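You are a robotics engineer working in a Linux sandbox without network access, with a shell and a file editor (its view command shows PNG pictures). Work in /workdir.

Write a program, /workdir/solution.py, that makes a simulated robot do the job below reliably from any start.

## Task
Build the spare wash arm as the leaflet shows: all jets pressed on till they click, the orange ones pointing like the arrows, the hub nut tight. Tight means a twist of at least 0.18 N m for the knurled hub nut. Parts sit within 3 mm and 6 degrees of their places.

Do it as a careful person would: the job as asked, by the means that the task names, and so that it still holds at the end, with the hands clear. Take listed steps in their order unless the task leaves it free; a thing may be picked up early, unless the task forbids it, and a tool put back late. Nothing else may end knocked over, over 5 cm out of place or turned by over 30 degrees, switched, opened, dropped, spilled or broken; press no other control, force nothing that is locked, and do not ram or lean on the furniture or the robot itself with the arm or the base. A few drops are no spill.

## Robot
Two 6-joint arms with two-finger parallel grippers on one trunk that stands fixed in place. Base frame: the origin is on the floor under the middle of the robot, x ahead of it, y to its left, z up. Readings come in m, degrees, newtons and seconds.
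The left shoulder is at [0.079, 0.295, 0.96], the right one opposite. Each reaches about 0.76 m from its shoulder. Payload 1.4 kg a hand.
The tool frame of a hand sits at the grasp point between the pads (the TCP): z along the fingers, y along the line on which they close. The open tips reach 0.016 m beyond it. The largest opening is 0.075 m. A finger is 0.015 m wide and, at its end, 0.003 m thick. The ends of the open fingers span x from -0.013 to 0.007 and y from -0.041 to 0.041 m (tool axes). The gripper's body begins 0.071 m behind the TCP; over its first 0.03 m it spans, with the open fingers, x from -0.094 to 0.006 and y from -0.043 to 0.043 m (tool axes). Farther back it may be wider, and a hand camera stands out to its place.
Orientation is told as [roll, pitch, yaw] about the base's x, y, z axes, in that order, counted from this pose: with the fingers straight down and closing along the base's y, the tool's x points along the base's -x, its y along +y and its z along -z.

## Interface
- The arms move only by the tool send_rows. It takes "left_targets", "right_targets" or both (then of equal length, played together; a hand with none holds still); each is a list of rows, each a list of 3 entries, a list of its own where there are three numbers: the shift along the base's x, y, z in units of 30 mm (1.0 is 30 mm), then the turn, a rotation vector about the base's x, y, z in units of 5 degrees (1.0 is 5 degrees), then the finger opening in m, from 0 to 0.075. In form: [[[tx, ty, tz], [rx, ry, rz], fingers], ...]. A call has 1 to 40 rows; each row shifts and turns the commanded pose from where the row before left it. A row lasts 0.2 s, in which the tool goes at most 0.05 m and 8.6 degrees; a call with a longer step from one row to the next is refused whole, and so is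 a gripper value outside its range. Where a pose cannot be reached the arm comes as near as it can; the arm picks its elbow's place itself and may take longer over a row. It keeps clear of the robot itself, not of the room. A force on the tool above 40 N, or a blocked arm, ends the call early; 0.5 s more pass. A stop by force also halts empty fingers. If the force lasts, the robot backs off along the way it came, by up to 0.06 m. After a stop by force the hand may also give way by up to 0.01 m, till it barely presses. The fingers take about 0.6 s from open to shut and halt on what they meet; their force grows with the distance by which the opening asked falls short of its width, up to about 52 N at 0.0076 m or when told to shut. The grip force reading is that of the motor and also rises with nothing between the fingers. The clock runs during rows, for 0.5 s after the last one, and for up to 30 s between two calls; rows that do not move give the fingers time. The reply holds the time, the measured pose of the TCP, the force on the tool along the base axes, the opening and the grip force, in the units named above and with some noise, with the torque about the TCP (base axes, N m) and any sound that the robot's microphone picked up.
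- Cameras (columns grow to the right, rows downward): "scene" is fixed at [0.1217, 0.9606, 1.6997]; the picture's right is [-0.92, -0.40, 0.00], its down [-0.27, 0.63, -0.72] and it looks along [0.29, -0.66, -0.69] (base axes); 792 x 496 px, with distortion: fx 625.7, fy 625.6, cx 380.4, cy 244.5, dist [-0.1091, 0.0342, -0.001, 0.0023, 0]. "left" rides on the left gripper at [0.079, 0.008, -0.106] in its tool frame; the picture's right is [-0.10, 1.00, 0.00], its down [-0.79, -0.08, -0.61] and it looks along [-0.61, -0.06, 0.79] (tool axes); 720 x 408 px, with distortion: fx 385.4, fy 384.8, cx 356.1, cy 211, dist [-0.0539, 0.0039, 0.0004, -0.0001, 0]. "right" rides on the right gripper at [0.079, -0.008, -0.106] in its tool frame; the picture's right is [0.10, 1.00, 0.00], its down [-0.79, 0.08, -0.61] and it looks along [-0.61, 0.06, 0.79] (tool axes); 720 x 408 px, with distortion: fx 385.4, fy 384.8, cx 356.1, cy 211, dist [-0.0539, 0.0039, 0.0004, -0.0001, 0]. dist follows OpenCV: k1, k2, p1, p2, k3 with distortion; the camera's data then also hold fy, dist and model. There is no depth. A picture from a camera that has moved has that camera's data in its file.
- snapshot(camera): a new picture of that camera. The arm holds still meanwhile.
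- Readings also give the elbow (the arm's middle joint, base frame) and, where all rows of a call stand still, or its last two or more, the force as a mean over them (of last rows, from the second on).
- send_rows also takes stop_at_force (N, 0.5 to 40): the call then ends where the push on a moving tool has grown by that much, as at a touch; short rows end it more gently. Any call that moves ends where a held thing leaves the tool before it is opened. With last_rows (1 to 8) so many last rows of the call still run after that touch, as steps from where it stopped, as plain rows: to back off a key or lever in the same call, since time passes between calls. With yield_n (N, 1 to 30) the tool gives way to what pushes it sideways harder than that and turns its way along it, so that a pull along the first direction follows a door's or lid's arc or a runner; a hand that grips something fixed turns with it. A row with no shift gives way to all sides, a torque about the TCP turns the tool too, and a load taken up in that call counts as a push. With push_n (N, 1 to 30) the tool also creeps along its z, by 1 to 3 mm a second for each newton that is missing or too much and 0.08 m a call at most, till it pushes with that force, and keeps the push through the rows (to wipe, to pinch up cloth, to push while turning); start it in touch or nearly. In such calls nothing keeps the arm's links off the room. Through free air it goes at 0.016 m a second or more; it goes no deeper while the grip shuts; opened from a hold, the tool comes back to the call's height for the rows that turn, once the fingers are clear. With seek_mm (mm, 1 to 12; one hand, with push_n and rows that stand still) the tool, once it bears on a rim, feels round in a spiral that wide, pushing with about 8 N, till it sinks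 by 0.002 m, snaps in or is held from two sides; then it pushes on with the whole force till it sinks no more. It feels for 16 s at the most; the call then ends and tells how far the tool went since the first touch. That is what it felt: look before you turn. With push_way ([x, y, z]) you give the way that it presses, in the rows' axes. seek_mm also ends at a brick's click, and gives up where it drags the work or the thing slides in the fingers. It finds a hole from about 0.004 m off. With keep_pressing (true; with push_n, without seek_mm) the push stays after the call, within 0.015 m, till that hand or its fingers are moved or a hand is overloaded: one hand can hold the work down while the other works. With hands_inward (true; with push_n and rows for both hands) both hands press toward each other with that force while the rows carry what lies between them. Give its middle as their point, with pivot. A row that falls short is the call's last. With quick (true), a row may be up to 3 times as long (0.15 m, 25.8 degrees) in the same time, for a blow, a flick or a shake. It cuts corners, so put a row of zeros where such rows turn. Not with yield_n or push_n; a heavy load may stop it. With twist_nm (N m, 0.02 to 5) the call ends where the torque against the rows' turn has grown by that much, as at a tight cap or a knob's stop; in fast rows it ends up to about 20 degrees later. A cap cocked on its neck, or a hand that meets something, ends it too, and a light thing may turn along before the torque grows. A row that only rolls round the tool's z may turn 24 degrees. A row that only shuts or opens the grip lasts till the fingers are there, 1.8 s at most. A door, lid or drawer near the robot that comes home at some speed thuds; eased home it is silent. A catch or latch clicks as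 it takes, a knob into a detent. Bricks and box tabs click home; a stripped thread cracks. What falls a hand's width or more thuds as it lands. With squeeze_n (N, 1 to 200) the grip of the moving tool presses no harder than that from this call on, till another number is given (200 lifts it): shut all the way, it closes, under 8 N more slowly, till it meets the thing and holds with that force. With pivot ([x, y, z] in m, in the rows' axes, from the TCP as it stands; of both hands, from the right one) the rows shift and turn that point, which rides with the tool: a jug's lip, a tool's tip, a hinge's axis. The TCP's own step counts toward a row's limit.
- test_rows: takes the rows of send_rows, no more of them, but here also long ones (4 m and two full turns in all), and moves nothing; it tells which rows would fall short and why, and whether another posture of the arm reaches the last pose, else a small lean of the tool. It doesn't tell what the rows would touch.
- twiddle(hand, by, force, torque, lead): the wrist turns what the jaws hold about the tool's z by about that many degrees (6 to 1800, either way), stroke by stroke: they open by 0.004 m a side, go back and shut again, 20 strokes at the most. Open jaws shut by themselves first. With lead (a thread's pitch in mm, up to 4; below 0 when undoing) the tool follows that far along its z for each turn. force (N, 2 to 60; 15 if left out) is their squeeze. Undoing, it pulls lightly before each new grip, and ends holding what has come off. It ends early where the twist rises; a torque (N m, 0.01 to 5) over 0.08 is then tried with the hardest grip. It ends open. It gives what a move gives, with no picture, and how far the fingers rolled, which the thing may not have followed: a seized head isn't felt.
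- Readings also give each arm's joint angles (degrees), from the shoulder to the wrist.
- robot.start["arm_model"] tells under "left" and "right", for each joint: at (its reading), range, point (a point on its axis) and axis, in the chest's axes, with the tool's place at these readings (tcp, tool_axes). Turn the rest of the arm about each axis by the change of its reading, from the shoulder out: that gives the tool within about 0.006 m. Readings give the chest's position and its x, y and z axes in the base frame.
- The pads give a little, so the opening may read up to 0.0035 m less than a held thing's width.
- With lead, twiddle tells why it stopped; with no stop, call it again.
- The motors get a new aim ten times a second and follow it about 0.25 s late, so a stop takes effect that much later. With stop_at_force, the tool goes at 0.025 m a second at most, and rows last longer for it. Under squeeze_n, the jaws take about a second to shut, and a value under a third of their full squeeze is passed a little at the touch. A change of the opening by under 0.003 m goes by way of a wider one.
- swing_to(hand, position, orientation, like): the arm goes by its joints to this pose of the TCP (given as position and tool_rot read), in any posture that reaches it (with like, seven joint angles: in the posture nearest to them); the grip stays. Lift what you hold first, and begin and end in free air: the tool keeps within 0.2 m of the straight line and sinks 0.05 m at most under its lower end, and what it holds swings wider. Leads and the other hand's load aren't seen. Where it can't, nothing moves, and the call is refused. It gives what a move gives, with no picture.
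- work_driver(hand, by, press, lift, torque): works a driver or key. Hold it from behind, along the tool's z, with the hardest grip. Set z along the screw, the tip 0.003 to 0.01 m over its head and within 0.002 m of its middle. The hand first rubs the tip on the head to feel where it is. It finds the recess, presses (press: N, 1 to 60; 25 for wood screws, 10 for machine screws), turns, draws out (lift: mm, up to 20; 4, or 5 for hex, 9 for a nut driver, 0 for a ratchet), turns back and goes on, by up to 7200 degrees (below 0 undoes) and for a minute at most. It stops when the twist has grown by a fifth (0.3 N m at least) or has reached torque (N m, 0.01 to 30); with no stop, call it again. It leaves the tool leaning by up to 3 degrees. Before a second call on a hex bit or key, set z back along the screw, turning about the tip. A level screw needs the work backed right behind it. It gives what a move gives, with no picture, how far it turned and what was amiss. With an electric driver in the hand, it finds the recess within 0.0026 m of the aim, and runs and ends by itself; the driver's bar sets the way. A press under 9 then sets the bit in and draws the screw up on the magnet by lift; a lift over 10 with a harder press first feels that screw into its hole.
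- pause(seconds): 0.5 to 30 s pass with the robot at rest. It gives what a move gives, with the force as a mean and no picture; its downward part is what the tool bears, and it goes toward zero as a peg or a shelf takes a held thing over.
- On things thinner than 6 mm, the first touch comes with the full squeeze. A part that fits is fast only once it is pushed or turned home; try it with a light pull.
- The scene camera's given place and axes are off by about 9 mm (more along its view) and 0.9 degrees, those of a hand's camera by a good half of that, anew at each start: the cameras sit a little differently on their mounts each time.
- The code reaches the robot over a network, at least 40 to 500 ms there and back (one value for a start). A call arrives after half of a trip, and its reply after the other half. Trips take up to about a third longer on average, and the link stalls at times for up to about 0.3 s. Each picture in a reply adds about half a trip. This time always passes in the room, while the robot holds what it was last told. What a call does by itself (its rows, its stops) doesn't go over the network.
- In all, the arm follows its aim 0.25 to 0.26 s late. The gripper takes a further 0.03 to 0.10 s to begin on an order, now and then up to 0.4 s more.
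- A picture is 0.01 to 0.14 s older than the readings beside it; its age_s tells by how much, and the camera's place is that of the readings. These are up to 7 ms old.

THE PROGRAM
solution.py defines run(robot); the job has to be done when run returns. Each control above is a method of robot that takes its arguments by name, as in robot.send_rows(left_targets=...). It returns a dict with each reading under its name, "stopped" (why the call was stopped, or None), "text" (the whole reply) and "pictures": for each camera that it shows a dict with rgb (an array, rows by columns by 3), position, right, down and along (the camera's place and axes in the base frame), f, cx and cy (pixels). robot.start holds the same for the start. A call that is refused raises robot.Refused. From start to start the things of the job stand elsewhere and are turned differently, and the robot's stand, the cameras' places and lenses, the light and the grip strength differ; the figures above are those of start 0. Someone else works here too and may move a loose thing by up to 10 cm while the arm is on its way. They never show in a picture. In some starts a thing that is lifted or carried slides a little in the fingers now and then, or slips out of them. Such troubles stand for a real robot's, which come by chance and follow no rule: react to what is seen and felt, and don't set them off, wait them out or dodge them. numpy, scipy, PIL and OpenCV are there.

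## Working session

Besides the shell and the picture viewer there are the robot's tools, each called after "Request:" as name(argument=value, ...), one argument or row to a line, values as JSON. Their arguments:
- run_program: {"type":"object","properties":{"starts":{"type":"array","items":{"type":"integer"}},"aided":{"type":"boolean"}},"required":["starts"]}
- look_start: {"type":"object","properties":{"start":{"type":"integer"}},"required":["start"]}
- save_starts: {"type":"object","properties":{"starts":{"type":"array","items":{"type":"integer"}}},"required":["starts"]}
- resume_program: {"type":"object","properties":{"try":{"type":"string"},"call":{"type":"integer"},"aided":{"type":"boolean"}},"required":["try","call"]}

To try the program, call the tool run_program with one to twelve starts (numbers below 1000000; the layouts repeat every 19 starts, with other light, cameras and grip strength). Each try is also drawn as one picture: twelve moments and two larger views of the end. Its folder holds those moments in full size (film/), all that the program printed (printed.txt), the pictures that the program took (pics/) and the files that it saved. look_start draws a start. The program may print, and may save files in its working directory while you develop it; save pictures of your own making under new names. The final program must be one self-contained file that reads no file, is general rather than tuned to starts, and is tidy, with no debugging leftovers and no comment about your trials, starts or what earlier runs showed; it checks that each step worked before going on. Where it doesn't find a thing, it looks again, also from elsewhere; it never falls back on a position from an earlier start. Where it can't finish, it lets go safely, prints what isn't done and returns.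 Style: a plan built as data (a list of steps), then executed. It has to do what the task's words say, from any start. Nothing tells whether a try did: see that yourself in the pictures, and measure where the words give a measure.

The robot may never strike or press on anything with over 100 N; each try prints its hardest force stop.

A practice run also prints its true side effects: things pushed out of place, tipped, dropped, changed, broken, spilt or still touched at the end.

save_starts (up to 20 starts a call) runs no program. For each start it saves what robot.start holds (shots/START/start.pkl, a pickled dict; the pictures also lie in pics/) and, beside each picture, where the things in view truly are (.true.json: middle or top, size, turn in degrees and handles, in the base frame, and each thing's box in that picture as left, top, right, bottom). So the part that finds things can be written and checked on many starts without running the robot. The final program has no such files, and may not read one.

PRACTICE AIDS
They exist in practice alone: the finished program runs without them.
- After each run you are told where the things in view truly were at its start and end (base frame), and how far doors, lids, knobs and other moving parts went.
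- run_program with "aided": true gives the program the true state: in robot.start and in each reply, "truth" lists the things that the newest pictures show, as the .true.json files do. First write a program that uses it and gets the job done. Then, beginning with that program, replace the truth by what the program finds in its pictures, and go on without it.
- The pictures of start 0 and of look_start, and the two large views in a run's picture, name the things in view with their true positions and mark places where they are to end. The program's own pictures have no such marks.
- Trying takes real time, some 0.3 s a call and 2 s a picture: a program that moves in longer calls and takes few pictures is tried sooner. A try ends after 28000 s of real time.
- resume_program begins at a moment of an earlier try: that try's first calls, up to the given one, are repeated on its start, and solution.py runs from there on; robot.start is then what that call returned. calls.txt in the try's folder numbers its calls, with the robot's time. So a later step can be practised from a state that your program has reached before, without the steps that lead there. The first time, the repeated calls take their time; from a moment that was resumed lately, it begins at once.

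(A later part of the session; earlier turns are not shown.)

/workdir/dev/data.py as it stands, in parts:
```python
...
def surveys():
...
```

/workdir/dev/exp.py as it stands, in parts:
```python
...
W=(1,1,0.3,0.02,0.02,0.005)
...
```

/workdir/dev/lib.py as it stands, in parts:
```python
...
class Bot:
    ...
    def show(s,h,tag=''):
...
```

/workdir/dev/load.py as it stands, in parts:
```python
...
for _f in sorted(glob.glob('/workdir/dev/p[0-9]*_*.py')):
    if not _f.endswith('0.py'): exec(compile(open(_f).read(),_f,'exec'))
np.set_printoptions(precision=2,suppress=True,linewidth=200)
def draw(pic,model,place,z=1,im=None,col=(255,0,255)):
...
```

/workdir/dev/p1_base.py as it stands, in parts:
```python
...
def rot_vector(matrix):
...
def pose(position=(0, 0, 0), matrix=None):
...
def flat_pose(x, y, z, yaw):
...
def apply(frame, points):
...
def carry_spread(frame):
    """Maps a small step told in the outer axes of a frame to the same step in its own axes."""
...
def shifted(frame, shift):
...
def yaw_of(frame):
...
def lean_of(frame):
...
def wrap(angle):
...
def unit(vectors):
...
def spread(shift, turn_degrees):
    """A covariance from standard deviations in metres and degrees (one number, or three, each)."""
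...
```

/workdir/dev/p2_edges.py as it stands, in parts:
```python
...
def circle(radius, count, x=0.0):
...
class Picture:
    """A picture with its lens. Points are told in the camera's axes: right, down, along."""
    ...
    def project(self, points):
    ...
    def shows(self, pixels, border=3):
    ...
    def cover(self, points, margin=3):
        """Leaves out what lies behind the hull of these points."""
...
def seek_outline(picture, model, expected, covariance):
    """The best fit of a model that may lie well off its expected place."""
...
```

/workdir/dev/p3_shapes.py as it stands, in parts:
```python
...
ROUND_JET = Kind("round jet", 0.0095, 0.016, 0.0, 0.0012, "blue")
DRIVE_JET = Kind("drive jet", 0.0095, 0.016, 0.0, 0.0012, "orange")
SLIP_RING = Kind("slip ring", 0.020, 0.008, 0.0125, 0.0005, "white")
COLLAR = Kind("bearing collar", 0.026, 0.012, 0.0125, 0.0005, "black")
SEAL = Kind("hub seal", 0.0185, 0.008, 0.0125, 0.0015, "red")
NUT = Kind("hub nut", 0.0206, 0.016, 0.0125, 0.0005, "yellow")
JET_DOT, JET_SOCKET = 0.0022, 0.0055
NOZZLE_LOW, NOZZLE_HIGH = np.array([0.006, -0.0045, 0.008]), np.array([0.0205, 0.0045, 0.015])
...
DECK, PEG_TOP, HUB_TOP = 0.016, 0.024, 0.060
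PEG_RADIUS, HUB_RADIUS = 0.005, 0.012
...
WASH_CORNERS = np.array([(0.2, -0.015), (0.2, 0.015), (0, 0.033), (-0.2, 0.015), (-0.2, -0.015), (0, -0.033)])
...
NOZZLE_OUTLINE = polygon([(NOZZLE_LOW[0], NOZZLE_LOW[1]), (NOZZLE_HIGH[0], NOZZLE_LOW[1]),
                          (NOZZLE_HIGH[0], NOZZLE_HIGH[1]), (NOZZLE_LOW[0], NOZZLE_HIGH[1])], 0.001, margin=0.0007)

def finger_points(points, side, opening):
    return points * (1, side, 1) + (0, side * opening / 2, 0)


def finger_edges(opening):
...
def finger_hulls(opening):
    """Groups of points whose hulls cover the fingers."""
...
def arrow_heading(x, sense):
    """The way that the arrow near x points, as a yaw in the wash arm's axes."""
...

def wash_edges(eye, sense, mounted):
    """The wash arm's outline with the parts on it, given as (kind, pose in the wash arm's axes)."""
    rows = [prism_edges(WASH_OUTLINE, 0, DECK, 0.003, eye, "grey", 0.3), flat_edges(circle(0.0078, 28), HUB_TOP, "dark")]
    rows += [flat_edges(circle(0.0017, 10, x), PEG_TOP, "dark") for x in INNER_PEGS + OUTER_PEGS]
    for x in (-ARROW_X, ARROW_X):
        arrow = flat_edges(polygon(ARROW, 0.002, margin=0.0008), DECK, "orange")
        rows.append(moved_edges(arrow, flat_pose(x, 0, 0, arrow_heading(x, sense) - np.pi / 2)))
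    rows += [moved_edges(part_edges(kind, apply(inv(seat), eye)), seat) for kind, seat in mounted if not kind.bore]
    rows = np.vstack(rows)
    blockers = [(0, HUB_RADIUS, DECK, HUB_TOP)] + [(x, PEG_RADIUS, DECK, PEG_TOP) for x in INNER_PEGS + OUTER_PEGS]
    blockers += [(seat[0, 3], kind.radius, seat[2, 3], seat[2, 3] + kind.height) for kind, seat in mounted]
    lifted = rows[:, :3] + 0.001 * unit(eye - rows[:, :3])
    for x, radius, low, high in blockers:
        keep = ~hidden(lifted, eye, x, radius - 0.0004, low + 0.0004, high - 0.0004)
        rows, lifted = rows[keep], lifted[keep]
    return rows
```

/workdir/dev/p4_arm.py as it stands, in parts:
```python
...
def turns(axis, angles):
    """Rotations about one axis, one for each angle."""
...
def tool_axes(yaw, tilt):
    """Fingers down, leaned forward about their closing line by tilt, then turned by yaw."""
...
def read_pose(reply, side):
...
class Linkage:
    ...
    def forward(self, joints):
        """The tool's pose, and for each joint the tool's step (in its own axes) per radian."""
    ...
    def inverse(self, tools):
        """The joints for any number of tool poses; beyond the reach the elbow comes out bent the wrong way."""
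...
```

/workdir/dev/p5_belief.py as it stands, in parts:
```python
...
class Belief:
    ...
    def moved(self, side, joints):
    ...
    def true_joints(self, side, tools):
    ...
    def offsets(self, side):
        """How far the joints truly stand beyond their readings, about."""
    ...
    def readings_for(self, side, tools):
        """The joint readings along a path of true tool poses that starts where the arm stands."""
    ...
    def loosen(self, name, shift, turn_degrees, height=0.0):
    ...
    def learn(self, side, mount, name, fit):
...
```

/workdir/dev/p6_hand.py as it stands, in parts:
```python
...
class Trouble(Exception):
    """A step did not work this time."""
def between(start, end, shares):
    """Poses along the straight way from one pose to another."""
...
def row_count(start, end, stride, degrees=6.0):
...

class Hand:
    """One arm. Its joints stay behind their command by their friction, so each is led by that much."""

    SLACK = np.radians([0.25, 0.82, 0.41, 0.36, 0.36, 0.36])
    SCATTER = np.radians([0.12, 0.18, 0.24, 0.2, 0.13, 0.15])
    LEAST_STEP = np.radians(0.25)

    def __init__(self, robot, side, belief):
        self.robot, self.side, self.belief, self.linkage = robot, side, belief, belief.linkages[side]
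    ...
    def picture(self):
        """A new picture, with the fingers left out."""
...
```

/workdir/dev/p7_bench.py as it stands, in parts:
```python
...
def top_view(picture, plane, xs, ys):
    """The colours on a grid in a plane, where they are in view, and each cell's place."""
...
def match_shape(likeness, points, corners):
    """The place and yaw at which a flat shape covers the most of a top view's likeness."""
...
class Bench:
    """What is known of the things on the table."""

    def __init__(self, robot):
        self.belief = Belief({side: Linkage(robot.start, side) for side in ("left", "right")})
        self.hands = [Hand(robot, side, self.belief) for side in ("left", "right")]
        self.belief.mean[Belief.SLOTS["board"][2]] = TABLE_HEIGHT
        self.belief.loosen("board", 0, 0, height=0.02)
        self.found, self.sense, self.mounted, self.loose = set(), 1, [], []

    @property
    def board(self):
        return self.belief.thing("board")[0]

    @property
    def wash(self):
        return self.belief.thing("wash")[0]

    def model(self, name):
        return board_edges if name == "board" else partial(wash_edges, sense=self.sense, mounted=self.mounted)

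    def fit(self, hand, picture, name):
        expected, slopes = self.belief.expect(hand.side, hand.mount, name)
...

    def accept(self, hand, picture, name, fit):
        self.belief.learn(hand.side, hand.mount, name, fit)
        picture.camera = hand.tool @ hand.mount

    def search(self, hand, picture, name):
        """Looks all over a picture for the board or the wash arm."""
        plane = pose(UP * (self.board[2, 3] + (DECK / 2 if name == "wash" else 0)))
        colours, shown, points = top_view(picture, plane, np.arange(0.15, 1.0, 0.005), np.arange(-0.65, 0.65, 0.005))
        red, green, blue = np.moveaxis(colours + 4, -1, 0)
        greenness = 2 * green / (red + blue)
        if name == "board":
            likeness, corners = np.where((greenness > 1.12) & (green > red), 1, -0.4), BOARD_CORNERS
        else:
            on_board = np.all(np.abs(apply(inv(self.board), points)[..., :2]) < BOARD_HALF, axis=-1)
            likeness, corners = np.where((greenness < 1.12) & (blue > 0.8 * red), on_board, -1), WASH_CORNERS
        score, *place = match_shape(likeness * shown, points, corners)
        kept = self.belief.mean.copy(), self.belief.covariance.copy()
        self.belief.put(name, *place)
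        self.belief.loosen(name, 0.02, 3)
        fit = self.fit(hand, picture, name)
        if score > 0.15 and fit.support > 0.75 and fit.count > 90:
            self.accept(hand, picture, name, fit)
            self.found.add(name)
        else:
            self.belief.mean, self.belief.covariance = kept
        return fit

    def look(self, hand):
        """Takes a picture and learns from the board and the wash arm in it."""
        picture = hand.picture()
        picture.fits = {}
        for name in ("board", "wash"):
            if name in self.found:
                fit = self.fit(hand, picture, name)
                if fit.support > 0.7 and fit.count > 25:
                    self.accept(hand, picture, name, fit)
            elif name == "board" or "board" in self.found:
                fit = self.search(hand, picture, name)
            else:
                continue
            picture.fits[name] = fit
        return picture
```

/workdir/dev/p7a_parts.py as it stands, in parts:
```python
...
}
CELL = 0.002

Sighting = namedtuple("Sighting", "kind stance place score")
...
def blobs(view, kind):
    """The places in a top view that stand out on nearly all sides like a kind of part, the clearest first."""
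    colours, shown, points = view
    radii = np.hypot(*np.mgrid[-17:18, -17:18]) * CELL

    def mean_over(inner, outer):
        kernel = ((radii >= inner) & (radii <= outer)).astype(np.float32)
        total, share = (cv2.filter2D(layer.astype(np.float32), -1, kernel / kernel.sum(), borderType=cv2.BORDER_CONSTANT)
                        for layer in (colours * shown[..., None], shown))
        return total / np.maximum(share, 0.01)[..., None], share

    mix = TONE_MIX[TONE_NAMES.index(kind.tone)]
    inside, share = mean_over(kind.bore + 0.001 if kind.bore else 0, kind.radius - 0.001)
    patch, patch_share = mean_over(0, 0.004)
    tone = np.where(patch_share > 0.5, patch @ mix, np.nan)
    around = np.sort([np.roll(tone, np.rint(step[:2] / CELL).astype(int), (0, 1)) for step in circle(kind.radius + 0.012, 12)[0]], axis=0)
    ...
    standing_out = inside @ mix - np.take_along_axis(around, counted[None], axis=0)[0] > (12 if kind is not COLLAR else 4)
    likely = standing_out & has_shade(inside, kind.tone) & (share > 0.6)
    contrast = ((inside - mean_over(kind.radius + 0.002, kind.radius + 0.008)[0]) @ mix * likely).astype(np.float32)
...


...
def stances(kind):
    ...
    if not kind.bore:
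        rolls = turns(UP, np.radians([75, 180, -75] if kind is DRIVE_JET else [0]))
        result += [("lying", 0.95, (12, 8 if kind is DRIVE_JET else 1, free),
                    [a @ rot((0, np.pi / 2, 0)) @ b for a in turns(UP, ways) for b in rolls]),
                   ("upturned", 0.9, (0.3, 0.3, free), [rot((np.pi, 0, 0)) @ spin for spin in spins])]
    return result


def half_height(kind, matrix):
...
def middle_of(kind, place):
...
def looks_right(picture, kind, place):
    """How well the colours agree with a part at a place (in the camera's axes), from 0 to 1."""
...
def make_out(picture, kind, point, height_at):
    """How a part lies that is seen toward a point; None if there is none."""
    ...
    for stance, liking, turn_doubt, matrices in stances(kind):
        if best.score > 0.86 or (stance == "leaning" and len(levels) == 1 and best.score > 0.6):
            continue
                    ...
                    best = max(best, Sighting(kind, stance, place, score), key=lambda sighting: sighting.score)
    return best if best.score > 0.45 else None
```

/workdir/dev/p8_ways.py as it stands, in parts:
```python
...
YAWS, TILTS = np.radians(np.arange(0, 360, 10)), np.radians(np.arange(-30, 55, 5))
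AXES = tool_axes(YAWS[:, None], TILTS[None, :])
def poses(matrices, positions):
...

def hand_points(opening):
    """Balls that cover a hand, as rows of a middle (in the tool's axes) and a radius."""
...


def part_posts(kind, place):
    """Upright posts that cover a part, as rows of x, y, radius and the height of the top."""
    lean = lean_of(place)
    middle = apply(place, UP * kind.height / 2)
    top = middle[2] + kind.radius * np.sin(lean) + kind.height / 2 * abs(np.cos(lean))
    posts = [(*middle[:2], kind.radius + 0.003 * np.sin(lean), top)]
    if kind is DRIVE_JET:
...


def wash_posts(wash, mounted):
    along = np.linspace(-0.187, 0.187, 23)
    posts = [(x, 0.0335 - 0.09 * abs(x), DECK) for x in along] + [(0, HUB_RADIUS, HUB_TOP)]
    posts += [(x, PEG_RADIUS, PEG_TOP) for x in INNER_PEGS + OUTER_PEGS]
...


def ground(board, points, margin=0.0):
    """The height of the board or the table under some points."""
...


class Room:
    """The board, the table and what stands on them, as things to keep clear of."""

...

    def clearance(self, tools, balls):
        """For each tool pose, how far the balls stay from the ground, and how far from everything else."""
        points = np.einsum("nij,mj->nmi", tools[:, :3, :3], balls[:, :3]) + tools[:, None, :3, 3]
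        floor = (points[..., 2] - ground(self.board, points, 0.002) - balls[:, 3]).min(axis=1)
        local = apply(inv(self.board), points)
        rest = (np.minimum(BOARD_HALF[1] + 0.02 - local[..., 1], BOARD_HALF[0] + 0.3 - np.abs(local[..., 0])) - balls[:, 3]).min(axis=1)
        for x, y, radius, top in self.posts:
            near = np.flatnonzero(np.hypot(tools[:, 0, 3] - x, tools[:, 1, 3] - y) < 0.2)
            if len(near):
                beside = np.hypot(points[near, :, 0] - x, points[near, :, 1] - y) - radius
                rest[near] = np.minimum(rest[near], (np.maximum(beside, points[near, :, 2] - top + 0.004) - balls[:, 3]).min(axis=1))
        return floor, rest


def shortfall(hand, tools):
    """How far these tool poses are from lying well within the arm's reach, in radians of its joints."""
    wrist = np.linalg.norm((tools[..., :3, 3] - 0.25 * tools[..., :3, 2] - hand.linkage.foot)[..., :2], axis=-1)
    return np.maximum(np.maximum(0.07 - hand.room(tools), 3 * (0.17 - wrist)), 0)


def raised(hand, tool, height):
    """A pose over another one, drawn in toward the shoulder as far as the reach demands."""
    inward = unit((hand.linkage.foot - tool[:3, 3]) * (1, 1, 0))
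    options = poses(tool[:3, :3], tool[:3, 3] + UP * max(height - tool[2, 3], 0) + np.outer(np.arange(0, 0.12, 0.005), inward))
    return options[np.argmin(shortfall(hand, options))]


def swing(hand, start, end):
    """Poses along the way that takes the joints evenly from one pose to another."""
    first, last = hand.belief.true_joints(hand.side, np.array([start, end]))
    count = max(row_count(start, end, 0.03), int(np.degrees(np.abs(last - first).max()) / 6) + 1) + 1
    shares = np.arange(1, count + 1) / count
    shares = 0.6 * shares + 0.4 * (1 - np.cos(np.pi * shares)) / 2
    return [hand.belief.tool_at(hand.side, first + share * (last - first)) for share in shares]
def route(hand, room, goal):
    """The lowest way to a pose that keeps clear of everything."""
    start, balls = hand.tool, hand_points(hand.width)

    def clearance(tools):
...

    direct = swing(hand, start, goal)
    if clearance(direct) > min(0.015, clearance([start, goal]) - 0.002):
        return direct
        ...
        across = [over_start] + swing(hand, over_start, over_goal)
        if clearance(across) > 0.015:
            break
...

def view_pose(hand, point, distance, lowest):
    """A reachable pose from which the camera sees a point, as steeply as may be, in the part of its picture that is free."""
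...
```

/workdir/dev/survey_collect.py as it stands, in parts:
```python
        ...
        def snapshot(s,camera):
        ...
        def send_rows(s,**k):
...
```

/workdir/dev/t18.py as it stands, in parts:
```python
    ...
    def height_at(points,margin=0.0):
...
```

View /tmp/a.png

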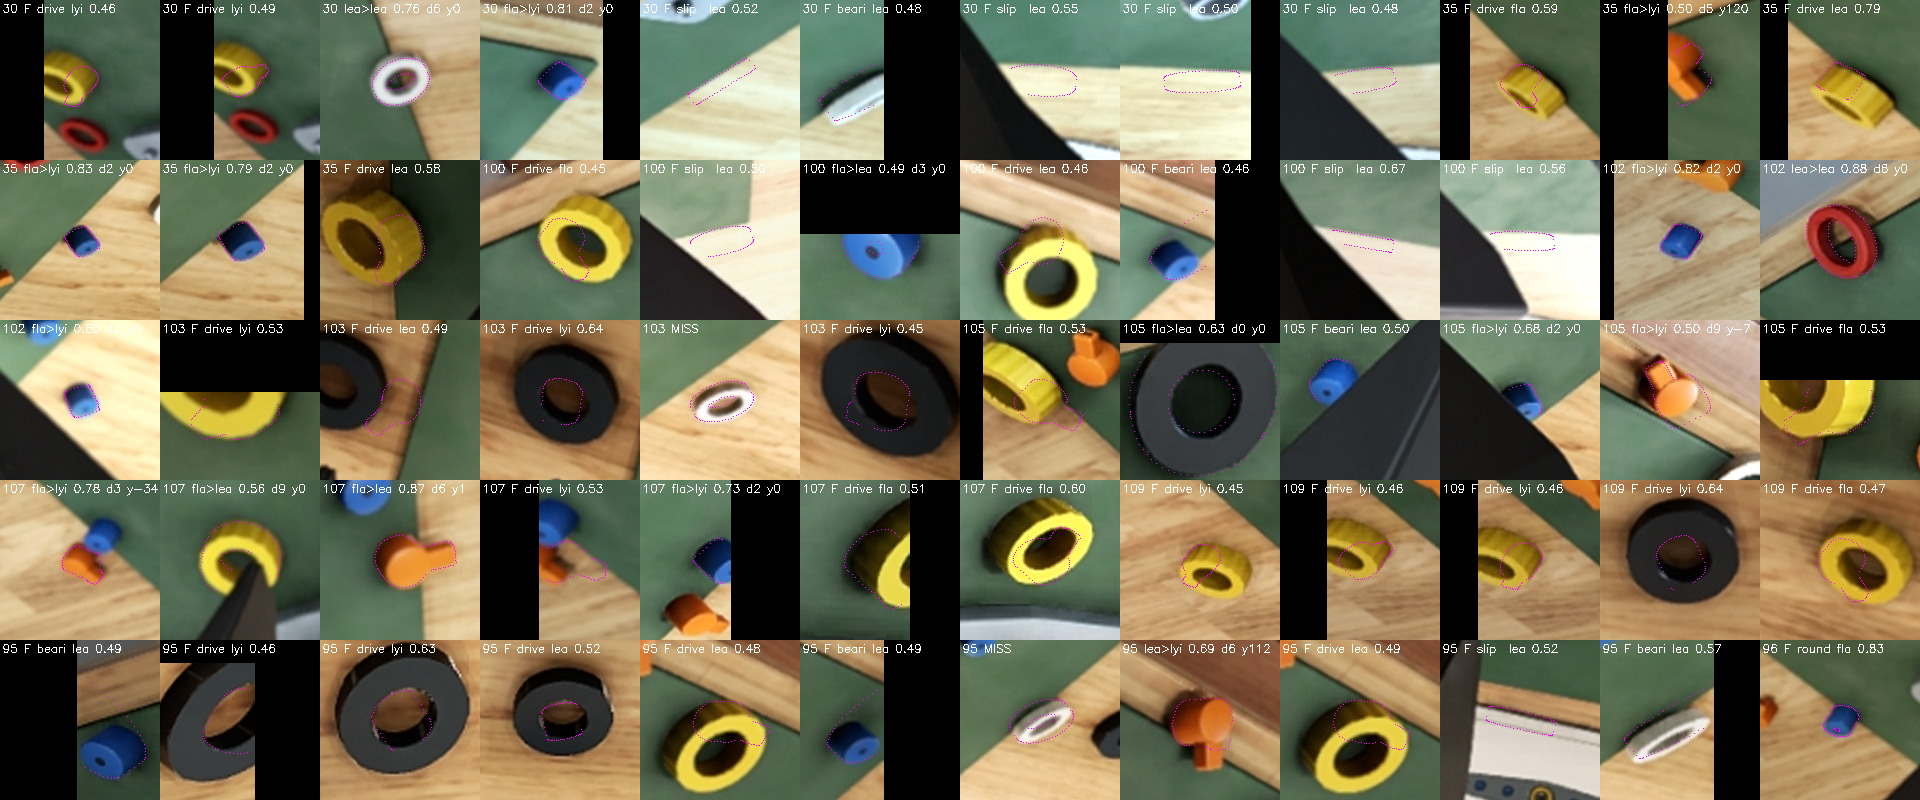

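```bash
cd /workdir/dev; python3 - <<'E'
s=open('p7a_parts.py').read()
s=s.replace('CELL = 0.002\n','CELL = 0.0025\n').replace('np.mgrid[-17:18, -17:18]','np.mgrid[-14:15, -14:15]').replace('("lying", 0.95,','("lying", 0.9,').replace('"upturned", 0.9,','"upturned", 0.87,')
s=s.replace('if best.score > 0.86 or (stance == "leaning" and len(levels) == 1 and best.score > 0.6):','if best.score > (0.86 if len(levels) > 1 else 0.6 if stance == "leaning" else 0.72):')
s=s.replace('(share > 0.6)','(share > 0.7)').replace('best.score > 0.45 else','best.score > 0.5 else')
open('p6a_parts.py','w').write(s)
import os;os.remove('p7a_parts.py')
s=open('p3_shapes.py').read()
s=s.replace('JET_DOT,','STOCK = {NUT: 1, COLLAR: 1, SEAL: 1, SLIP_RING: 1, ROUND_JET: 4, DRIVE_JET: 2}\nJET_DOT,',1)
s=s.replace('''def wash_edges(''','''def part_hull(kind):
    return np.vstack([circle(kind.radius, 16)[0] + UP * z for z in (0, kind.height)] +
                     [NOZZLE_OUTLINE[0][::3] + UP * z for z in (NOZZLE_LOW[2], NOZZLE_HIGH[2]) if kind is DRIVE_JET])


def wash_hulls(mounted):
    """Groups of points whose hulls cover the wash arm and the parts on it."""
    blade = np.vstack([np.c_[WASH_CORNERS, np.full(6, z)] for z in (0, DECK)])
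    hub = np.vstack([circle(HUB_RADIUS, 12)[0] + UP * z for z in (0, HUB_TOP)])
    return [blade, hub] + [apply(seat, part_hull(kind)) for kind, seat in mounted]


def wash_edges(''',1)
open('p3_shapes.py','w').write(s)
s=open('p7_bench.py').read()
s=s[:s.index('    def look(self')]+'''    def height_at(self, points, margin=0.0):
        """The height of the table, the board or the wash arm's deck under some points."""
        along, across = np.abs(apply(inv(self.wash), points)[..., :2]).T
        on_deck = (along < 0.2 + margin) & (across < blade_width(along) + margin)
        return np.where(on_deck, self.board[2, 3] + DECK, ground(self.board, points, margin))

    def parts(self, kind=None):
        """The loose parts, with their places in the base's axes."""
        return [part._replace(place=self.board @ part.place) for part in self.loose if kind in (None, part.kind)]

    def forget(self, part):
        """Drops the loose parts that are noted where this one lies."""
        middle = middle_of(part.kind, inv(self.board) @ part.place)
        self.loose = [other for other in self.loose if np.linalg.norm((middle_of(other.kind, other.place) - middle)[:2]) >
                      0.7 * (part.kind.radius + other.kind.radius)]

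    def note(self, part):
        """Notes a loose part, in place of the least sure of its kind where there would be too many."""
        self.forget(part)
        same = [other for other in self.loose if other.kind is part.kind]
        if same and len(same) >= self.wanted(part.kind):
            weakest = min(same, key=lambda other: other.score)
            if part.score < min(weakest.score, 0.7):
                return
            self.loose = [other for other in self.loose if other is not weakest]
        self.loose.append(part._replace(place=inv(self.board) @ part.place))

    def wanted(self, kind):
        return STOCK[kind] - sum(other is kind for other, _ in self.mounted)

    def take_stock(self, picture, on_deck=False):
        """Brings the list of loose parts up to date with a picture."""
        for hull in wash_hulls(self.mounted)[int(on_deck):]:
            picture.cover(apply(inv(picture.camera) @ self.wash, hull), 1)
        eye, plane = picture.camera[:3, 3], shifted(self.board, UP * 0.008)
        colours, shown, points = top_view(picture, plane, np.arange(-0.55, 0.55, CELL), np.arange(-0.25, 0.22, CELL))
        shown &= unit(eye - points)[..., 2] > 0.6
        if not shown.any():
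            return
        window = np.ix_(*(np.convolve(shown.any(axis=axis), np.ones(19), "same") > 0 for axis in (1, 0)))

        def apart(part, point):
            middle = middle_of(part.kind, part.place)
            return np.linalg.norm(eye + (middle - eye) * (point[2] - eye[2]) / (middle[2] - eye[2]) - point)

        def in_plain_view(part):
            pixels = picture.project(apply(inv(picture.camera) @ part.place, part_hull(part.kind)))
            return picture.shows(pixels, 12).all() and unit(eye - part.place[:3, 3])[2] > 0.7

        for kind in filter(self.wanted, STOCK):
            spots = blobs((colours[window], shown[window], points[window]), kind)[:STOCK[kind] + 2]
            for part in filter(in_plain_view, self.parts(kind)):
                if not any(apart(part, spot) < 0.012 for spot in spots):
                    self.forget(part)
            for spot in spots:
                near = [part for part in self.parts() if apart(part, spot) < (0.008 if part.kind is kind else part.kind.radius + 0.005)]
                surest = max([part.score for part in near], default=0)
                if surest < 0.72 and not any(part.kind.bore and not kind.bore for part in near):
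                    sighting = make_out(picture, kind, spot, self.height_at)
                    if sighting and sighting.score > surest:
                        self.note(sighting)

'''+s[s.index('    def look(self'):]
open('p7_bench.py','w').write(s)
s=open('p8_ways.py').read()
i=s.index('def ground(');j=s.index('class Room')
g=s[i:j];s=s[:i]+s[j:];s=s.replace('0.0335 - 0.09 * abs(x)','blade_width(x)');open('p8_ways.py','w').write(s)
s=open('p3_shapes.py').read()
s=s.replace('def finger_points(',g+'''def blade_width(along):
    """Half the wash arm's width at a place along it."""
    return 0.033 - 0.09 * np.abs(along)


def finger_points(''',1);open('p3_shapes.py','w').write(s)
E
sed -i "s/if not _f.endswith('0.py')/if not _f.endswith('0.py')/" load.py
cat > t21.py <<'E'
exec(open('/workdir/dev/data.py').read())
class FB(Bench):
    board=wash=None
    def __init__(s): s.mounted=[];s.loose=[]
import itertools
for name,g in itertools.groupby(surveys(),key=lambda a:a[0]):
    if len(sys.argv)>1 and name not in sys.argv[1:]: continue
    b=FB();t0=time.time()
    for _,e,p,parts in g:
        b.board,b.wash=e['board'],e['wash'];b.take_stock(p)
    out=[];used=set()
    for s in b.loose:
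        c=middle_of(s.kind,s.place)+(s.place[:3,0]*0.0055 if s.kind is DRIVE_JET else 0)
        d,i=min((np.linalg.norm(c-c2),i) for i,(k,c2,t) in enumerate(parts) if k is s.kind);t=parts[i][2];used.add(i)
        want='flat' if t['tilt']<5 else 'leaning' if t['tilt']<60 else 'lying'
        if d>0.004 or want!=s.stance: out.append(f'{s.kind.name} {want}>{s.stance} {s.score:.2f} d{d*1e3:.0f}')
    print(name,len(b.loose),round(time.time()-t0,1),out,[(parts[i][0].name,parts[i][1].round(2)) for i in range(len(parts)) if i not in used])
E
python3 t21.py
```

```text
start30 10 6.8 [] []
start35 10 10.2 [] []
start100 10 8.6 [] []
start102 10 8.3 [] []
start103 10 8.0 [] []
start105 10 8.8 [] []
start107 10 7.3 [] []
start109 10 7.6 [] []
start95 10 7.3 [] []
start96 10 12.5 ['hub nut flat>leaning 0.75 d6'] []
start97 10 10.8 [] []
start98 10 7.2 [] []
```

```bash
cd /workdir/dev; python3 - <<'E'
import re
def sub(f,a,b,n=1):
    s=open(f).read();assert a in s,(f,a);open(f,'w').write(s.replace(a,b,n))
# ---- hand
s=open('p6_hand.py').read()
i=s.index('class Hand:')
s=s[:i]+'''# A held part: its kind, its place in the tool's axes as last seen, and that place as it was grasped.
Load = namedtuple("Load", "kind place grasped")


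class Hand:
    """One arm. Its joints stay behind their command by their friction, so each is led by that much."""

    SLACK = np.radians([0.25, 0.82, 0.41, 0.36, 0.36, 0.36])
    SCATTER = np.radians([0.12, 0.18, 0.24, 0.2, 0.13, 0.15])
    LEAST_STEP = np.radians(0.25)

    def __init__(self, robot, side, belief):
        self.robot, self.side, self.belief, self.linkage = robot, side, belief, belief.linkages[side]
        self.sign = 1 if side == "left" else -1
        self.aim, self.opening, self.snaps = self.linkage.tool, WIDEST, 0
        self.told_mount = inv(self.linkage.tool) @ Picture(robot.start["pictures"][side]).told
        self.mount, self.load, self.parked = self.told_mount, None, False
        self.take(robot.start)

    @property
    def joints(self):
        return self.belief.joints[self.side]

    @property
    def tool(self):
        return self.belief.tool(self.side)[0]

    @property
    def push(self):
        """The force with which the hand presses down."""
        return self.reply[self.side + "_ft_force"][2]

    @property
    def twist(self):
        """The torque with which the hand turns clockwise, as seen from above."""
        return self.reply[self.side + "_wrist_torque"][2]

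    def joints_for(self, tools):
        return self.belief.true_joints(self.side, tools) - self.belief.offsets(self.side)

    def listen(self, reply):
        heard = " ".join(line for line in reply["text"].splitlines() if line.startswith("heard"))
        self.snaps += "snap" in heard or "click" in heard
        return reply

    def take(self, reply):
        self.reply, self.width = self.listen(reply), reply[self.side + "_grip_width"]
        self.belief.moved(self.side, self.linkage.inverse(read_pose(reply, self.side)))
        return reply

    def send(self, aims, **options):
        """Plays commanded poses as rows; tells whether they ran to their end."""
        rows, before, whole = [], self.aim, True
        for aim in aims:
            count = row_count(before, aim, 0.048, 8.3)
            shift, turn = aim[:3, 3] - before[:3, 3], np.degrees(rot_vector(aim[:3, :3] @ before[:3, :3].T))
            rows += [[(shift / 0.03 / count).tolist(), (turn / 5 / count).tolist(), float(self.opening)]] * count
            before = aim
        while rows and whole:
            reply = self.take(self.robot.send_rows(**{self.side + "_targets": rows[:40]}, **options))
            rows, whole = rows[40:], not reply["stopped"] and "short by" not in reply["text"]
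        self.aim, self.parked = before if whole else read_pose(self.reply, self.side), False
        if self.load and self.width < 0.7 * min(2 * self.load.kind.radius, 0.016 if not self.load.kind.bore else 1):
            name, self.load = self.load.kind.name, None
            raise Trouble(f"the {name} slipped out of the fingers")
        return whole

    def lead(self, path, free=True):
        """Takes the joints through these readings; in free air, corrects the remembered command by where they come to rest."""
        aims, at = [], self.joints
        for joints in path:
            way = np.sign(joints - at) * (np.abs(joints - at) > np.radians(0.04))
            if not aims:
                aims.append(at + self.SLACK * way)
            aims.append(joints + self.SLACK * way)
            at = np.where(way == 0, at, joints)
        if not self.send([self.linkage.forward(aim)[0] for aim in aims + aims[-1:]]):
            raise Trouble("the arm was stopped on its way")
        if free:
            miss = (path[-1] - self.joints) * np.abs(way)
            share = np.clip(np.abs(miss).max() / np.radians(2), 0.3, 1)
            self.aim = self.linkage.forward(aims[-1] - share * miss)[0]

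    def follow(self, tools, free=True):
        self.lead(self.belief.readings_for(self.side, tools), free)

    def line(self, goal, stride=0.012, free=True):
        start = self.tool
        count = row_count(start, goal, stride, 5.0) + 1
        self.follow(between(start, goal, np.arange(1, count + 1) / count), free)

    def trim(self, goal, point, weights, free=True):
        """Moves a point of the tool toward its goal with only those joints that gain more than they scatter."""
        tool = self.tool
        scale = np.diag(weights) @ np.kron(np.eye(2), tool[:3, :3]) @ carry_spread(pose(point))
        error, slopes = scale @ gap(tool, goal), scale @ self.linkage.forward(self.joints)[1]
        options = []
        for choice in range(1, 64):
            moving = np.flatnonzero([choice >> j & 1 for j in range(6)])
            some = slopes[:, moving]
            step = np.linalg.solve(some.T @ some + 2e-4 * np.eye(len(moving)), some.T @ error)
            step = np.sign(step) * np.maximum(np.abs(step), self.LEAST_STEP)
            options.append((np.sum((error - some @ step) ** 2) + np.sum((some * self.SCATTER[moving]) ** 2), moving, step))
        _, moving, step = min(options, key=lambda option: option[0])
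        joints = self.joints.copy()
        joints[moving] += step - np.sign(step) * np.radians(0.08)
        self.lead([joints], free)

    def lean_on(self, depth):
        """Sets the command deeper, straight down; the soft joints make a push of that."""
        down = read_pose(self.reply, self.side)[:3, :3] @ self.tool[2, :3] * -depth
        count = int(abs(depth) / 0.006) + 1
        self.send([shifted(self.aim, down * min(row / count, 1)) for row in range(1, count + 3)])

    def roll(self, degrees, per_row, **options):
        """Turns the last joint alone, clockwise as seen from above; tells whether it turned all the way."""
        count = int(abs(degrees) / per_row) + 1
        return self.send([self.aim @ flat_pose(0, 0, 0, np.radians(degrees) * min(row / count, 1)) for row in range(1, count + 2)], **options)

    def relax(self):
        """Takes all force off."""
        self.send(between(self.aim, read_pose(self.reply, self.side), (0.5, 1, 1)))

    def grip(self, opening):
        self.opening = opening
        self.send([self.aim] * 3)

    def picture(self):
        """A new picture."""
        picture = Picture(self.listen(self.robot.snapshot(camera=self.side))["pictures"][self.side])
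        self.belief.moved(self.side, self.linkage.inverse(picture.told @ inv(self.told_mount)))
        return picture

    def find_fingers(self):
        """Measures where the camera truly sits on the hand, by the outline of the fingers."""
        expected = inv(self.told_mount)
        carry = carry_spread(expected)
        return seek_outline(self.picture(), lambda eye: finger_edges(self.width), expected, carry @ spread(0.005, 0.35) @ carry.T)

    def find_load(self, picture):
        """Measures how the held part sits in the fingers; tells whether it was made out."""
        kind, _, grasped = self.load
        carry = carry_spread(pose(-UP * kind.height / 2, np.eye(3)) @ pose(matrix=np.eye(3))) @ np.kron(np.eye(2), grasped[:3, :3].T)
        spin = spread(0, (0, 0, 5 if kind is DRIVE_JET else 0))
        fits = [seek_outline(picture, partial(part_edges, kind), inv(self.mount) @ grasped, carry @ doubt @ carry.T + spin)
                for doubt in (spread((0.001, 0.0005, 0.001), (1, 1.5, 1)), spread((0.003, 0.0006, 0.003), (2, 9, 2)))]
        fit = fits[1] if fits[1].support > fits[0].support + 0.08 else fits[0]
        if fit.support > 0.4:
            self.load = Load(kind, self.mount @ fit.place, grasped)
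        return fit.support > 0.4
'''
s=s.replace('carry_spread(pose(-UP * kind.height / 2, np.eye(3)) @ pose(matrix=np.eye(3)))','carry_spread(pose(-UP * kind.height / 2))')
s=s.replace('self.width < 0.7 * min(2 * self.load.kind.radius, 0.016 if not self.load.kind.bore else 1)','self.width < self.load.kind.radius')
open('p6_hand.py','w').write(s)
# ---- bench
s=open('p7_bench.py').read()
s=s[:s.index('    def look(self')]+'''    def read_arrows(self, picture):
        """Adds up on which side the arrows' heads show."""
        for x in (-ARROW_X, ARROW_X):
            wings = [(x + across, -np.sign(x) * sense * 0.0032, DECK) for sense in (1, -1) for across in (-0.0048, 0.0048)]
            pixels = picture.project(apply(inv(picture.camera) @ self.wash, wings))
            if picture.shows(pixels).all():
                self.arrow_votes += picture.colours(pixels) @ TONES["orange"] @ (1, 1, -1, -1)

    def look(self, hand):
        """Takes a picture and learns from the held part, the board and the wash arm in it."""
        picture = hand.picture()
        for hull in finger_hulls(hand.width):
            picture.cover(apply(inv(hand.mount), hull))
        picture.camera, picture.made_out = hand.tool @ hand.mount, set()
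        if hand.load:
            if hand.find_load(picture):
                picture.made_out.add("load")
            picture.cover(apply(inv(hand.mount) @ hand.load.place, part_hull(hand.load.kind)))
        self.belief.loosen("wash", 0.0002, 0.06)
        for name in ("board", "wash"):
            if name in self.found:
                self.follow_up(hand, picture, name)
            elif name == "board" or "board" in self.found:
                self.search(hand, picture, name)
        if "wash" in picture.made_out:
            self.read_arrows(picture)
        return picture

    def watch(self, hand):
        """Looks where the wash arm must show."""
        picture = self.look(hand)
        if "wash" not in picture.made_out:
            self.belief.loosen("wash", 0.008, 3)
            if not self.follow_up(hand, picture, "wash"):
                self.found.discard("wash")
                raise Trouble("the wash arm is not where it was")
        return picture

    def inspect(self, picture, kind, seat):
        """The step from a seat to the part that is seen on it; None if there is none."""
        expected = inv(picture.camera) @ self.wash @ seat
        if kind.bore:
            stem = [circle(HUB_RADIUS + 0.001, 12)[0] + UP * z for z in (kind.height, max(HUB_TOP - seat[2, 3], kind.height))]
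            picture.cover(apply(expected, np.vstack(stem)))
        doubt = spread((0.0008, 0.0008, 0.004), (1, 1, 8 if kind is DRIVE_JET else 0.1))
        fit = seek_outline(picture, partial(part_edges, kind), expected, doubt)
        return gap(expected, fit.place) if fit.support > 0.45 and fit.strain < 4 and looks_right(picture, kind, fit.place) else None
'''
i=s.index('    def accept(');j=s.index('    def height_at(')
s=s[:i]+'''    def accept(self, hand, picture, name, fit):
        self.belief.learn(hand.side, hand.mount, name, fit)
        picture.camera = hand.tool @ hand.mount
        picture.made_out.add(name)

    def follow_up(self, hand, picture, name):
        """Learns from the board or the wash arm, if the picture shows it about where it should be."""
        fit = self.fit(hand, picture, name)
        if fit.support > 0.7 and fit.count > 25:
            self.accept(hand, picture, name, fit)
        return name in picture.made_out

    def search(self, hand, picture, name):
        """Looks all over a picture for the board or the wash arm."""
        plane = pose(UP * (self.board[2, 3] + (DECK / 2 if name == "wash" else 0)))
        colours, shown, points = top_view(picture, plane, np.arange(0.15, 1.0, 0.005), np.arange(-0.65, 0.65, 0.005))
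        red, green, blue = np.moveaxis(colours + 4, -1, 0)
        greenness = 2 * green / (red + blue)
        if name == "board":
            likeness, corners = np.where((greenness > 1.12) & (green > red), 1, -0.4), BOARD_CORNERS
        else:
            on_board = np.all(np.abs(apply(inv(self.board), points)[..., :2]) < BOARD_HALF, axis=-1)
            likeness, corners = np.where((greenness < 1.12) & (blue > 0.8 * red), on_board, -1), WASH_CORNERS
        score, x, y, yaw = match_shape(likeness * shown, points, corners)
        kept = self.belief.mean.copy(), self.belief.covariance.copy()
        self.belief.loosen(name, 0.02, 3)
        fits = []
        for way in (yaw, yaw + np.pi)[:2 if self.mounted else 1]:
            self.belief.put(name, x, y, way)
            fits.append((self.fit(hand, picture, name), way))
        fit, way = max(fits, key=lambda item: item[0].support)
        if score > 0.15 and fit.support > 0.75 and fit.count > 90:
            self.belief.put(name, x, y, way)
            self.accept(hand, picture, name, fit)
            self.found.add(name)
        else:
            self.belief.mean, self.belief.covariance = kept

'''+s[j:]
s=s.replace('self.found, self.sense, self.mounted, self.loose = set(), 1, [], []','self.found, self.arrow_votes, self.mounted, self.loose = set(), 0.0, [], []')
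s=s.replace('''    def model(self''','''    @property
    def sense(self):
        return 1 if self.arrow_votes >= 0 else -1

    def model(self''')
open('p7_bench.py','w').write(s)
# ---- ways
s=open('p8_ways.py').read()
i=s.index('def hand_points');j=s.index('def part_posts')
s=s[:i]+'''def hand_points(openings, load=None):
    """Balls that cover a hand and its load, as rows of a middle (in the tool's axes) and a radius; a set for each opening."""
    lines = [np.linspace(a, b, 3)[:2] for line in (FINGER_OUTER, FINGER_PAD, FINGER_BACK) for a, b in zip(line, line[1:])]
    finger = np.vstack(lines + [FINGER_OUTER[-1], FINGER_BACK[-1]])
    fingers = np.vstack([finger_points(finger, side, 0) for side in (-1, 1)])
    body = [(x, y, z, 0.01) for x in (-0.094, -0.06, -0.027, 0.006) for y in (-0.043, 0, 0.043) for z in (-0.071, -0.1)]
    camera = [(0.079, 0, -0.106, 0.032), (0.04, 0, -0.115, 0.02)]
    held = apply(load.place, part_hull(load.kind)[::2]) if load else np.empty((0, 3))
    balls = np.vstack([np.c_[fingers, 0.06 * (TIP - fingers[:, 2])], body, camera, np.c_[held, np.zeros(len(held))]])
    parting = np.zeros_like(balls)
    parting[:len(fingers), 1] = np.sign(fingers[:, 1]) / 2
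    return balls + np.reshape(openings, (-1, 1, 1)) * parting


'''+s[j:]
i=s.index('    def clearance(self');j=s.index('def raised')
s=s[:i]+'''    def clearance(self, tools, balls):
        """For each tool pose, how far the balls stay from the ground, and how far from everything else."""
        points = balls[..., :3] @ np.swapaxes(tools[:, :3, :3], 1, 2) + tools[:, None, :3, 3]
        radii = balls[0, :, 3]
        floor = (points[..., 2] - ground(self.board, points, 0.002) - radii).min(axis=1)
        local = apply(inv(self.board), points)
        rest = (np.minimum(BOARD_HALF[1] + 0.02 - local[..., 1], BOARD_HALF[0] + 0.3 - np.abs(local[..., 0])) - radii).min(axis=1)
        for x, y, radius, top in self.posts:
            near = np.flatnonzero(np.hypot(tools[:, 0, 3] - x, tools[:, 1, 3] - y) < 0.2)
            if len(near):
                beside = np.hypot(points[near, :, 0] - x, points[near, :, 1] - y) - radius
                rest[near] = np.minimum(rest[near], (np.maximum(beside, points[near, :, 2] - top + 0.004) - radii).min(axis=1))
        return floor, rest


def room_on(bench, but=None, wash=None):
    """The room that the bench leaves; one loose part may be left out, and the wash arm be thought elsewhere."""
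    posts = wash_posts(bench.wash if wash is None else wash, bench.mounted) if "wash" in bench.found else []
    for part in bench.parts():
        if but is None or np.linalg.norm(part.place[:3, 3] - but.place[:3, 3]) > 0.012:
            posts += part_posts(part.kind, part.place)
    if "wash" not in bench.found:
        posts += [(*apply(bench.board, (x, 0, 0))[:2], 0.19, bench.board[2, 3] + HUB_TOP) for x in (-0.1, 0, 0.1)]
    return Room(bench.board, posts)


def shortfall(hand, tools):
    """How far these tool poses are from lying well within the arm's reach, in radians of its joints."""
    wrist = np.linalg.norm((tools[..., :3, 3] - 0.25 * tools[..., :3, 2] - hand.linkage.foot)[..., :2], axis=-1)
    return np.maximum(np.maximum(0.07 - hand.linkage.room(hand.joints_for(tools)), 3 * (0.17 - wrist)), 0)


'''+s[j:]
s=s.replace('start, balls = hand.tool, hand_points(hand.width)','start, balls = hand.tool, hand_points(max(hand.width, hand.opening), hand.load)')
s=s.replace('if clearance(direct) > min(0.015, clearance([start, goal]) - 0.002):','if clearance(direct) > np.clip(clearance([start, goal]) - 0.002, 0.01, 0.02):')
s=s.replace('if clearance(across) > 0.015:','if clearance(across) > 0.02:')
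s=s.replace('def part_posts(kind, place):\n    """Upright posts that cover a part, as rows of x, y, radius and the height of the top."""\n    lean = lean_of(place)\n    middle = apply(place, UP * kind.height / 2)\n    top = middle[2] + kind.radius * np.sin(lean) + kind.height / 2 * abs(np.cos(lean))\n    posts = [(*middle[:2], kind.radius + 0.003 * np.sin(lean), top)]',
 'def part_posts(kind, place):\n    """Upright posts that cover a part, as rows of x, y, radius and the height of the top."""\n    middle = middle_of(kind, place)\n    posts = [(*middle[:2], kind.radius + 0.003 * np.sin(lean_of(place)), middle[2] + half_height(kind, place))]')
open('p8_ways.py','w').write(s)
E
cat > p8a_choices.py <<'E'


# ---------------------------------------------------------------- choosing grasps, resting spots and the wash arm's station

NEVER = 1000.0
STANDOFF = 0.07

# Tool poses, finger openings and costs, for each of YAWS (counted from the part's heading) and each of TILTS.
Grasps = namedtuple("Grasps", "tools openings cost")
# A grasp that was chosen, and the tool's axes and the spot at which the part is to be let go.
Move = namedtuple("Move", "cost hand tool opening end_axes spot", defaults=(None,))


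def heading_of(place):
    """The way that a part's top points if it leans, else the way of its own x."""
    return np.arctan2(place[1, 2], place[0, 2]) if abs(place[2, 2]) < 0.99 else yaw_of(place)


def tool_yaw(axes):
    return np.arctan2(-axes[0, 1], axes[1, 1])


def grasp_poses(kind, middles, axes, upright=True):
    """The tool poses with these axes that hold a part low between the fingertips."""
    sine = -axes[..., 2, 0]
    across = 0.006 * sine - 0.001
    corner = np.maximum((FINGER_PAD[0, 0] - across) * sine, (FINGER_PAD[1, 0] - across) * sine)
    rise = (0.0008 if kind.bore else 0.004) + corner - (kind.height / 2 if upright else kind.radius)
    return poses(axes, middles + rise[..., None] * UP - across[..., None] * axes[..., 0] - TIP * axes[..., 2])


def backed_off(tools):
    return poses(tools[..., :3, :3], tools[..., :3, 3] - STANDOFF * tools[..., :3, 2])


def reach_cost(hand, tools):
    joints = hand.joints_for(tools)
    cramped = np.maximum(1 - hand.linkage.room(joints) / 0.25, 0)
    return NEVER * (shortfall(hand, tools) > 0) + 3 * cramped ** 2 + 4 * tools[..., 2, 0] ** 2 + 0.3 * joints[..., 5] ** 2


def grasp_table(hand, room, kind, place, hover=0.025):
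    """All ways to hold a part at a place."""
    tools = grasp_poses(kind, middle_of(kind, place), turns(UP, heading_of(place)) @ AXES, abs(place[2, 2]) > 0.7)
    hull = apply(place, part_hull(kind)) - tools[..., None, :3, 3]
    openings = np.minimum(2 * np.abs(hull @ tools[..., :3, 1:2]).max(axis=(-1, -2)) + 0.014, WIDEST)
    skew = np.abs(tools[..., :3, 1] @ place[:3, 2])
    cost = reach_cost(hand, tools) + 8 * skew + NEVER * (skew > 0.4)
    for other in (backed_off(tools), poses(tools[..., :3, :3], tools[..., :3, 3] + UP * hover)):
        cost += NEVER * (shortfall(hand, other) > 0.02)
    some = cost < NEVER
    if some.any():
        floor, rest = room.clearance(tools[some], hand_points(openings[some]))
        floor = np.minimum(floor, room.clearance(tools[some], hand_points(2 * kind.radius))[0])
        lift = np.maximum(0.0005 - floor, 0)
        tools[some, 2, 3] += lift
        cost[some] += 4 * np.maximum(1 - rest / 0.012, 0) ** 2 + NEVER * (rest < 0.002)
        cost[some] += 10 * lift / kind.height + NEVER * (lift > 0.55 * kind.height)
    return Grasps(tools, openings, cost)


def best_of(costs):
    return np.unravel_index(np.argmin(costs), costs.shape)


def seat_table(hand, room, kind, seat):
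    """For each way of holding a part, the cost of bringing it to a seat, and the tool's axes there."""
    tools, _, cost = grasp_table(hand, room, kind, seat, hover=0.07 if kind.bore else 0.04)
    axes = tools[..., :3, :3]
    if kind is DRIVE_JET:
        return cost + NEVER * (np.abs(np.sin(YAWS)) > 0.1)[:, None], axes
    each = cost.argmin(axis=0), np.arange(len(TILTS))
    return np.broadcast_to(cost[each], cost.shape), np.broadcast_to(axes[each], axes.shape)


def direct_move(bench, part, seat):
    """The best way to take a part straight to its seat."""
    room, moves = room_on(bench, but=part), []
    for hand in bench.hands:
        tools, openings, cost = grasp_table(hand, room, part.kind, part.place)
        seat_cost, axes = seat_table(hand, room, part.kind, seat)
        cost = cost + seat_cost + NEVER * (part.stance != "flat") + 0.5 * hand.parked
        best = best_of(cost)
        moves.append(Move(cost[best], hand, tools[best], openings[best], axes[best]))
    return min(moves, key=lambda move: move.cost)


def free_spots(room, kind, reserved=()):
    """Level spots on the board or the table with room for a part, and what speaks against each."""
    radius = 0.02 if kind is DRIVE_JET else kind.radius
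    across = np.arange(radius + 0.012 - BOARD_HALF[1], 0.12, 0.02)
    local = np.stack(np.meshgrid(np.arange(-0.42, 0.43, 0.02), across, 0), axis=-1).reshape(-1, 3)
    spots = apply(room.board, local)
    spots[:, 2] = ground(room.board, spots)
    level = ground(room.board, spots, radius + 0.025) == ground(room.board, spots, -radius - 0.01)
    posts = np.vstack([room.posts, np.reshape(reserved, (-1, 4))])
    space = (np.linalg.norm(spots[:, None, :2] - posts[:, :2], axis=-1) - posts[:, 2]).min(axis=1) - radius
    cost = 4 * np.maximum(1 - space / 0.04, 0) ** 2 + 30 * np.maximum(-0.12 - local[:, 1], 0) + 0.5 * (np.abs(local[:, 0]) > BOARD_HALF[0])
    return spots[level & (space > 0.015)], cost[level & (space > 0.015)]


def spot_table(hand, kind, spots):
    """The cost of holding a part at each spot, for each of YAWS and TILTS."""
    cost = np.full((len(spots),) + AXES.shape[:2], NEVER)
    near = np.linalg.norm((spots - hand.linkage.foot)[:, :2], axis=1) < 0.6
    tools = grasp_poses(kind, spots[near, None, None] + UP * kind.height / 2, AXES)
    cost[near] = reach_cost(hand, tools) + NEVER * (shortfall(hand, backed_off(tools)) > 0.02) + NEVER * (TILTS > 0.62)
    return cost


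def onward_costs(spot_tables, held_costs):
    """For each spot and each heading of a part there, the least cost of what is next done with it."""
    return np.min([(np.roll(table, -turn, axis=1) + costs[turn]).min(axis=2)
                   for table, costs in zip(spot_tables, held_costs) for turn in range(len(YAWS))], axis=0)


def rest_pose(kind, held, axes, spot):
    """The tool pose with these axes that brings a held part down on a spot."""
    place = pose(matrix=axes) @ held
    return pose(spot + UP * half_height(kind, place) - middle_of(kind, place), axes)


def is_clear(hand, room, tool, opening):
    floor, rest = room.clearance(tool[None], hand_points(opening))
    return floor[0] > -0.003 and rest[0] > 0.006 and shortfall(hand, tool) < 0.02


def relay_move(bench, part, seat, reserved=()):
    """The best way to set a part down elsewhere: upright if it can be, and so that it goes on to its seat from there."""
    kind, room = part.kind, room_on(bench, but=part)
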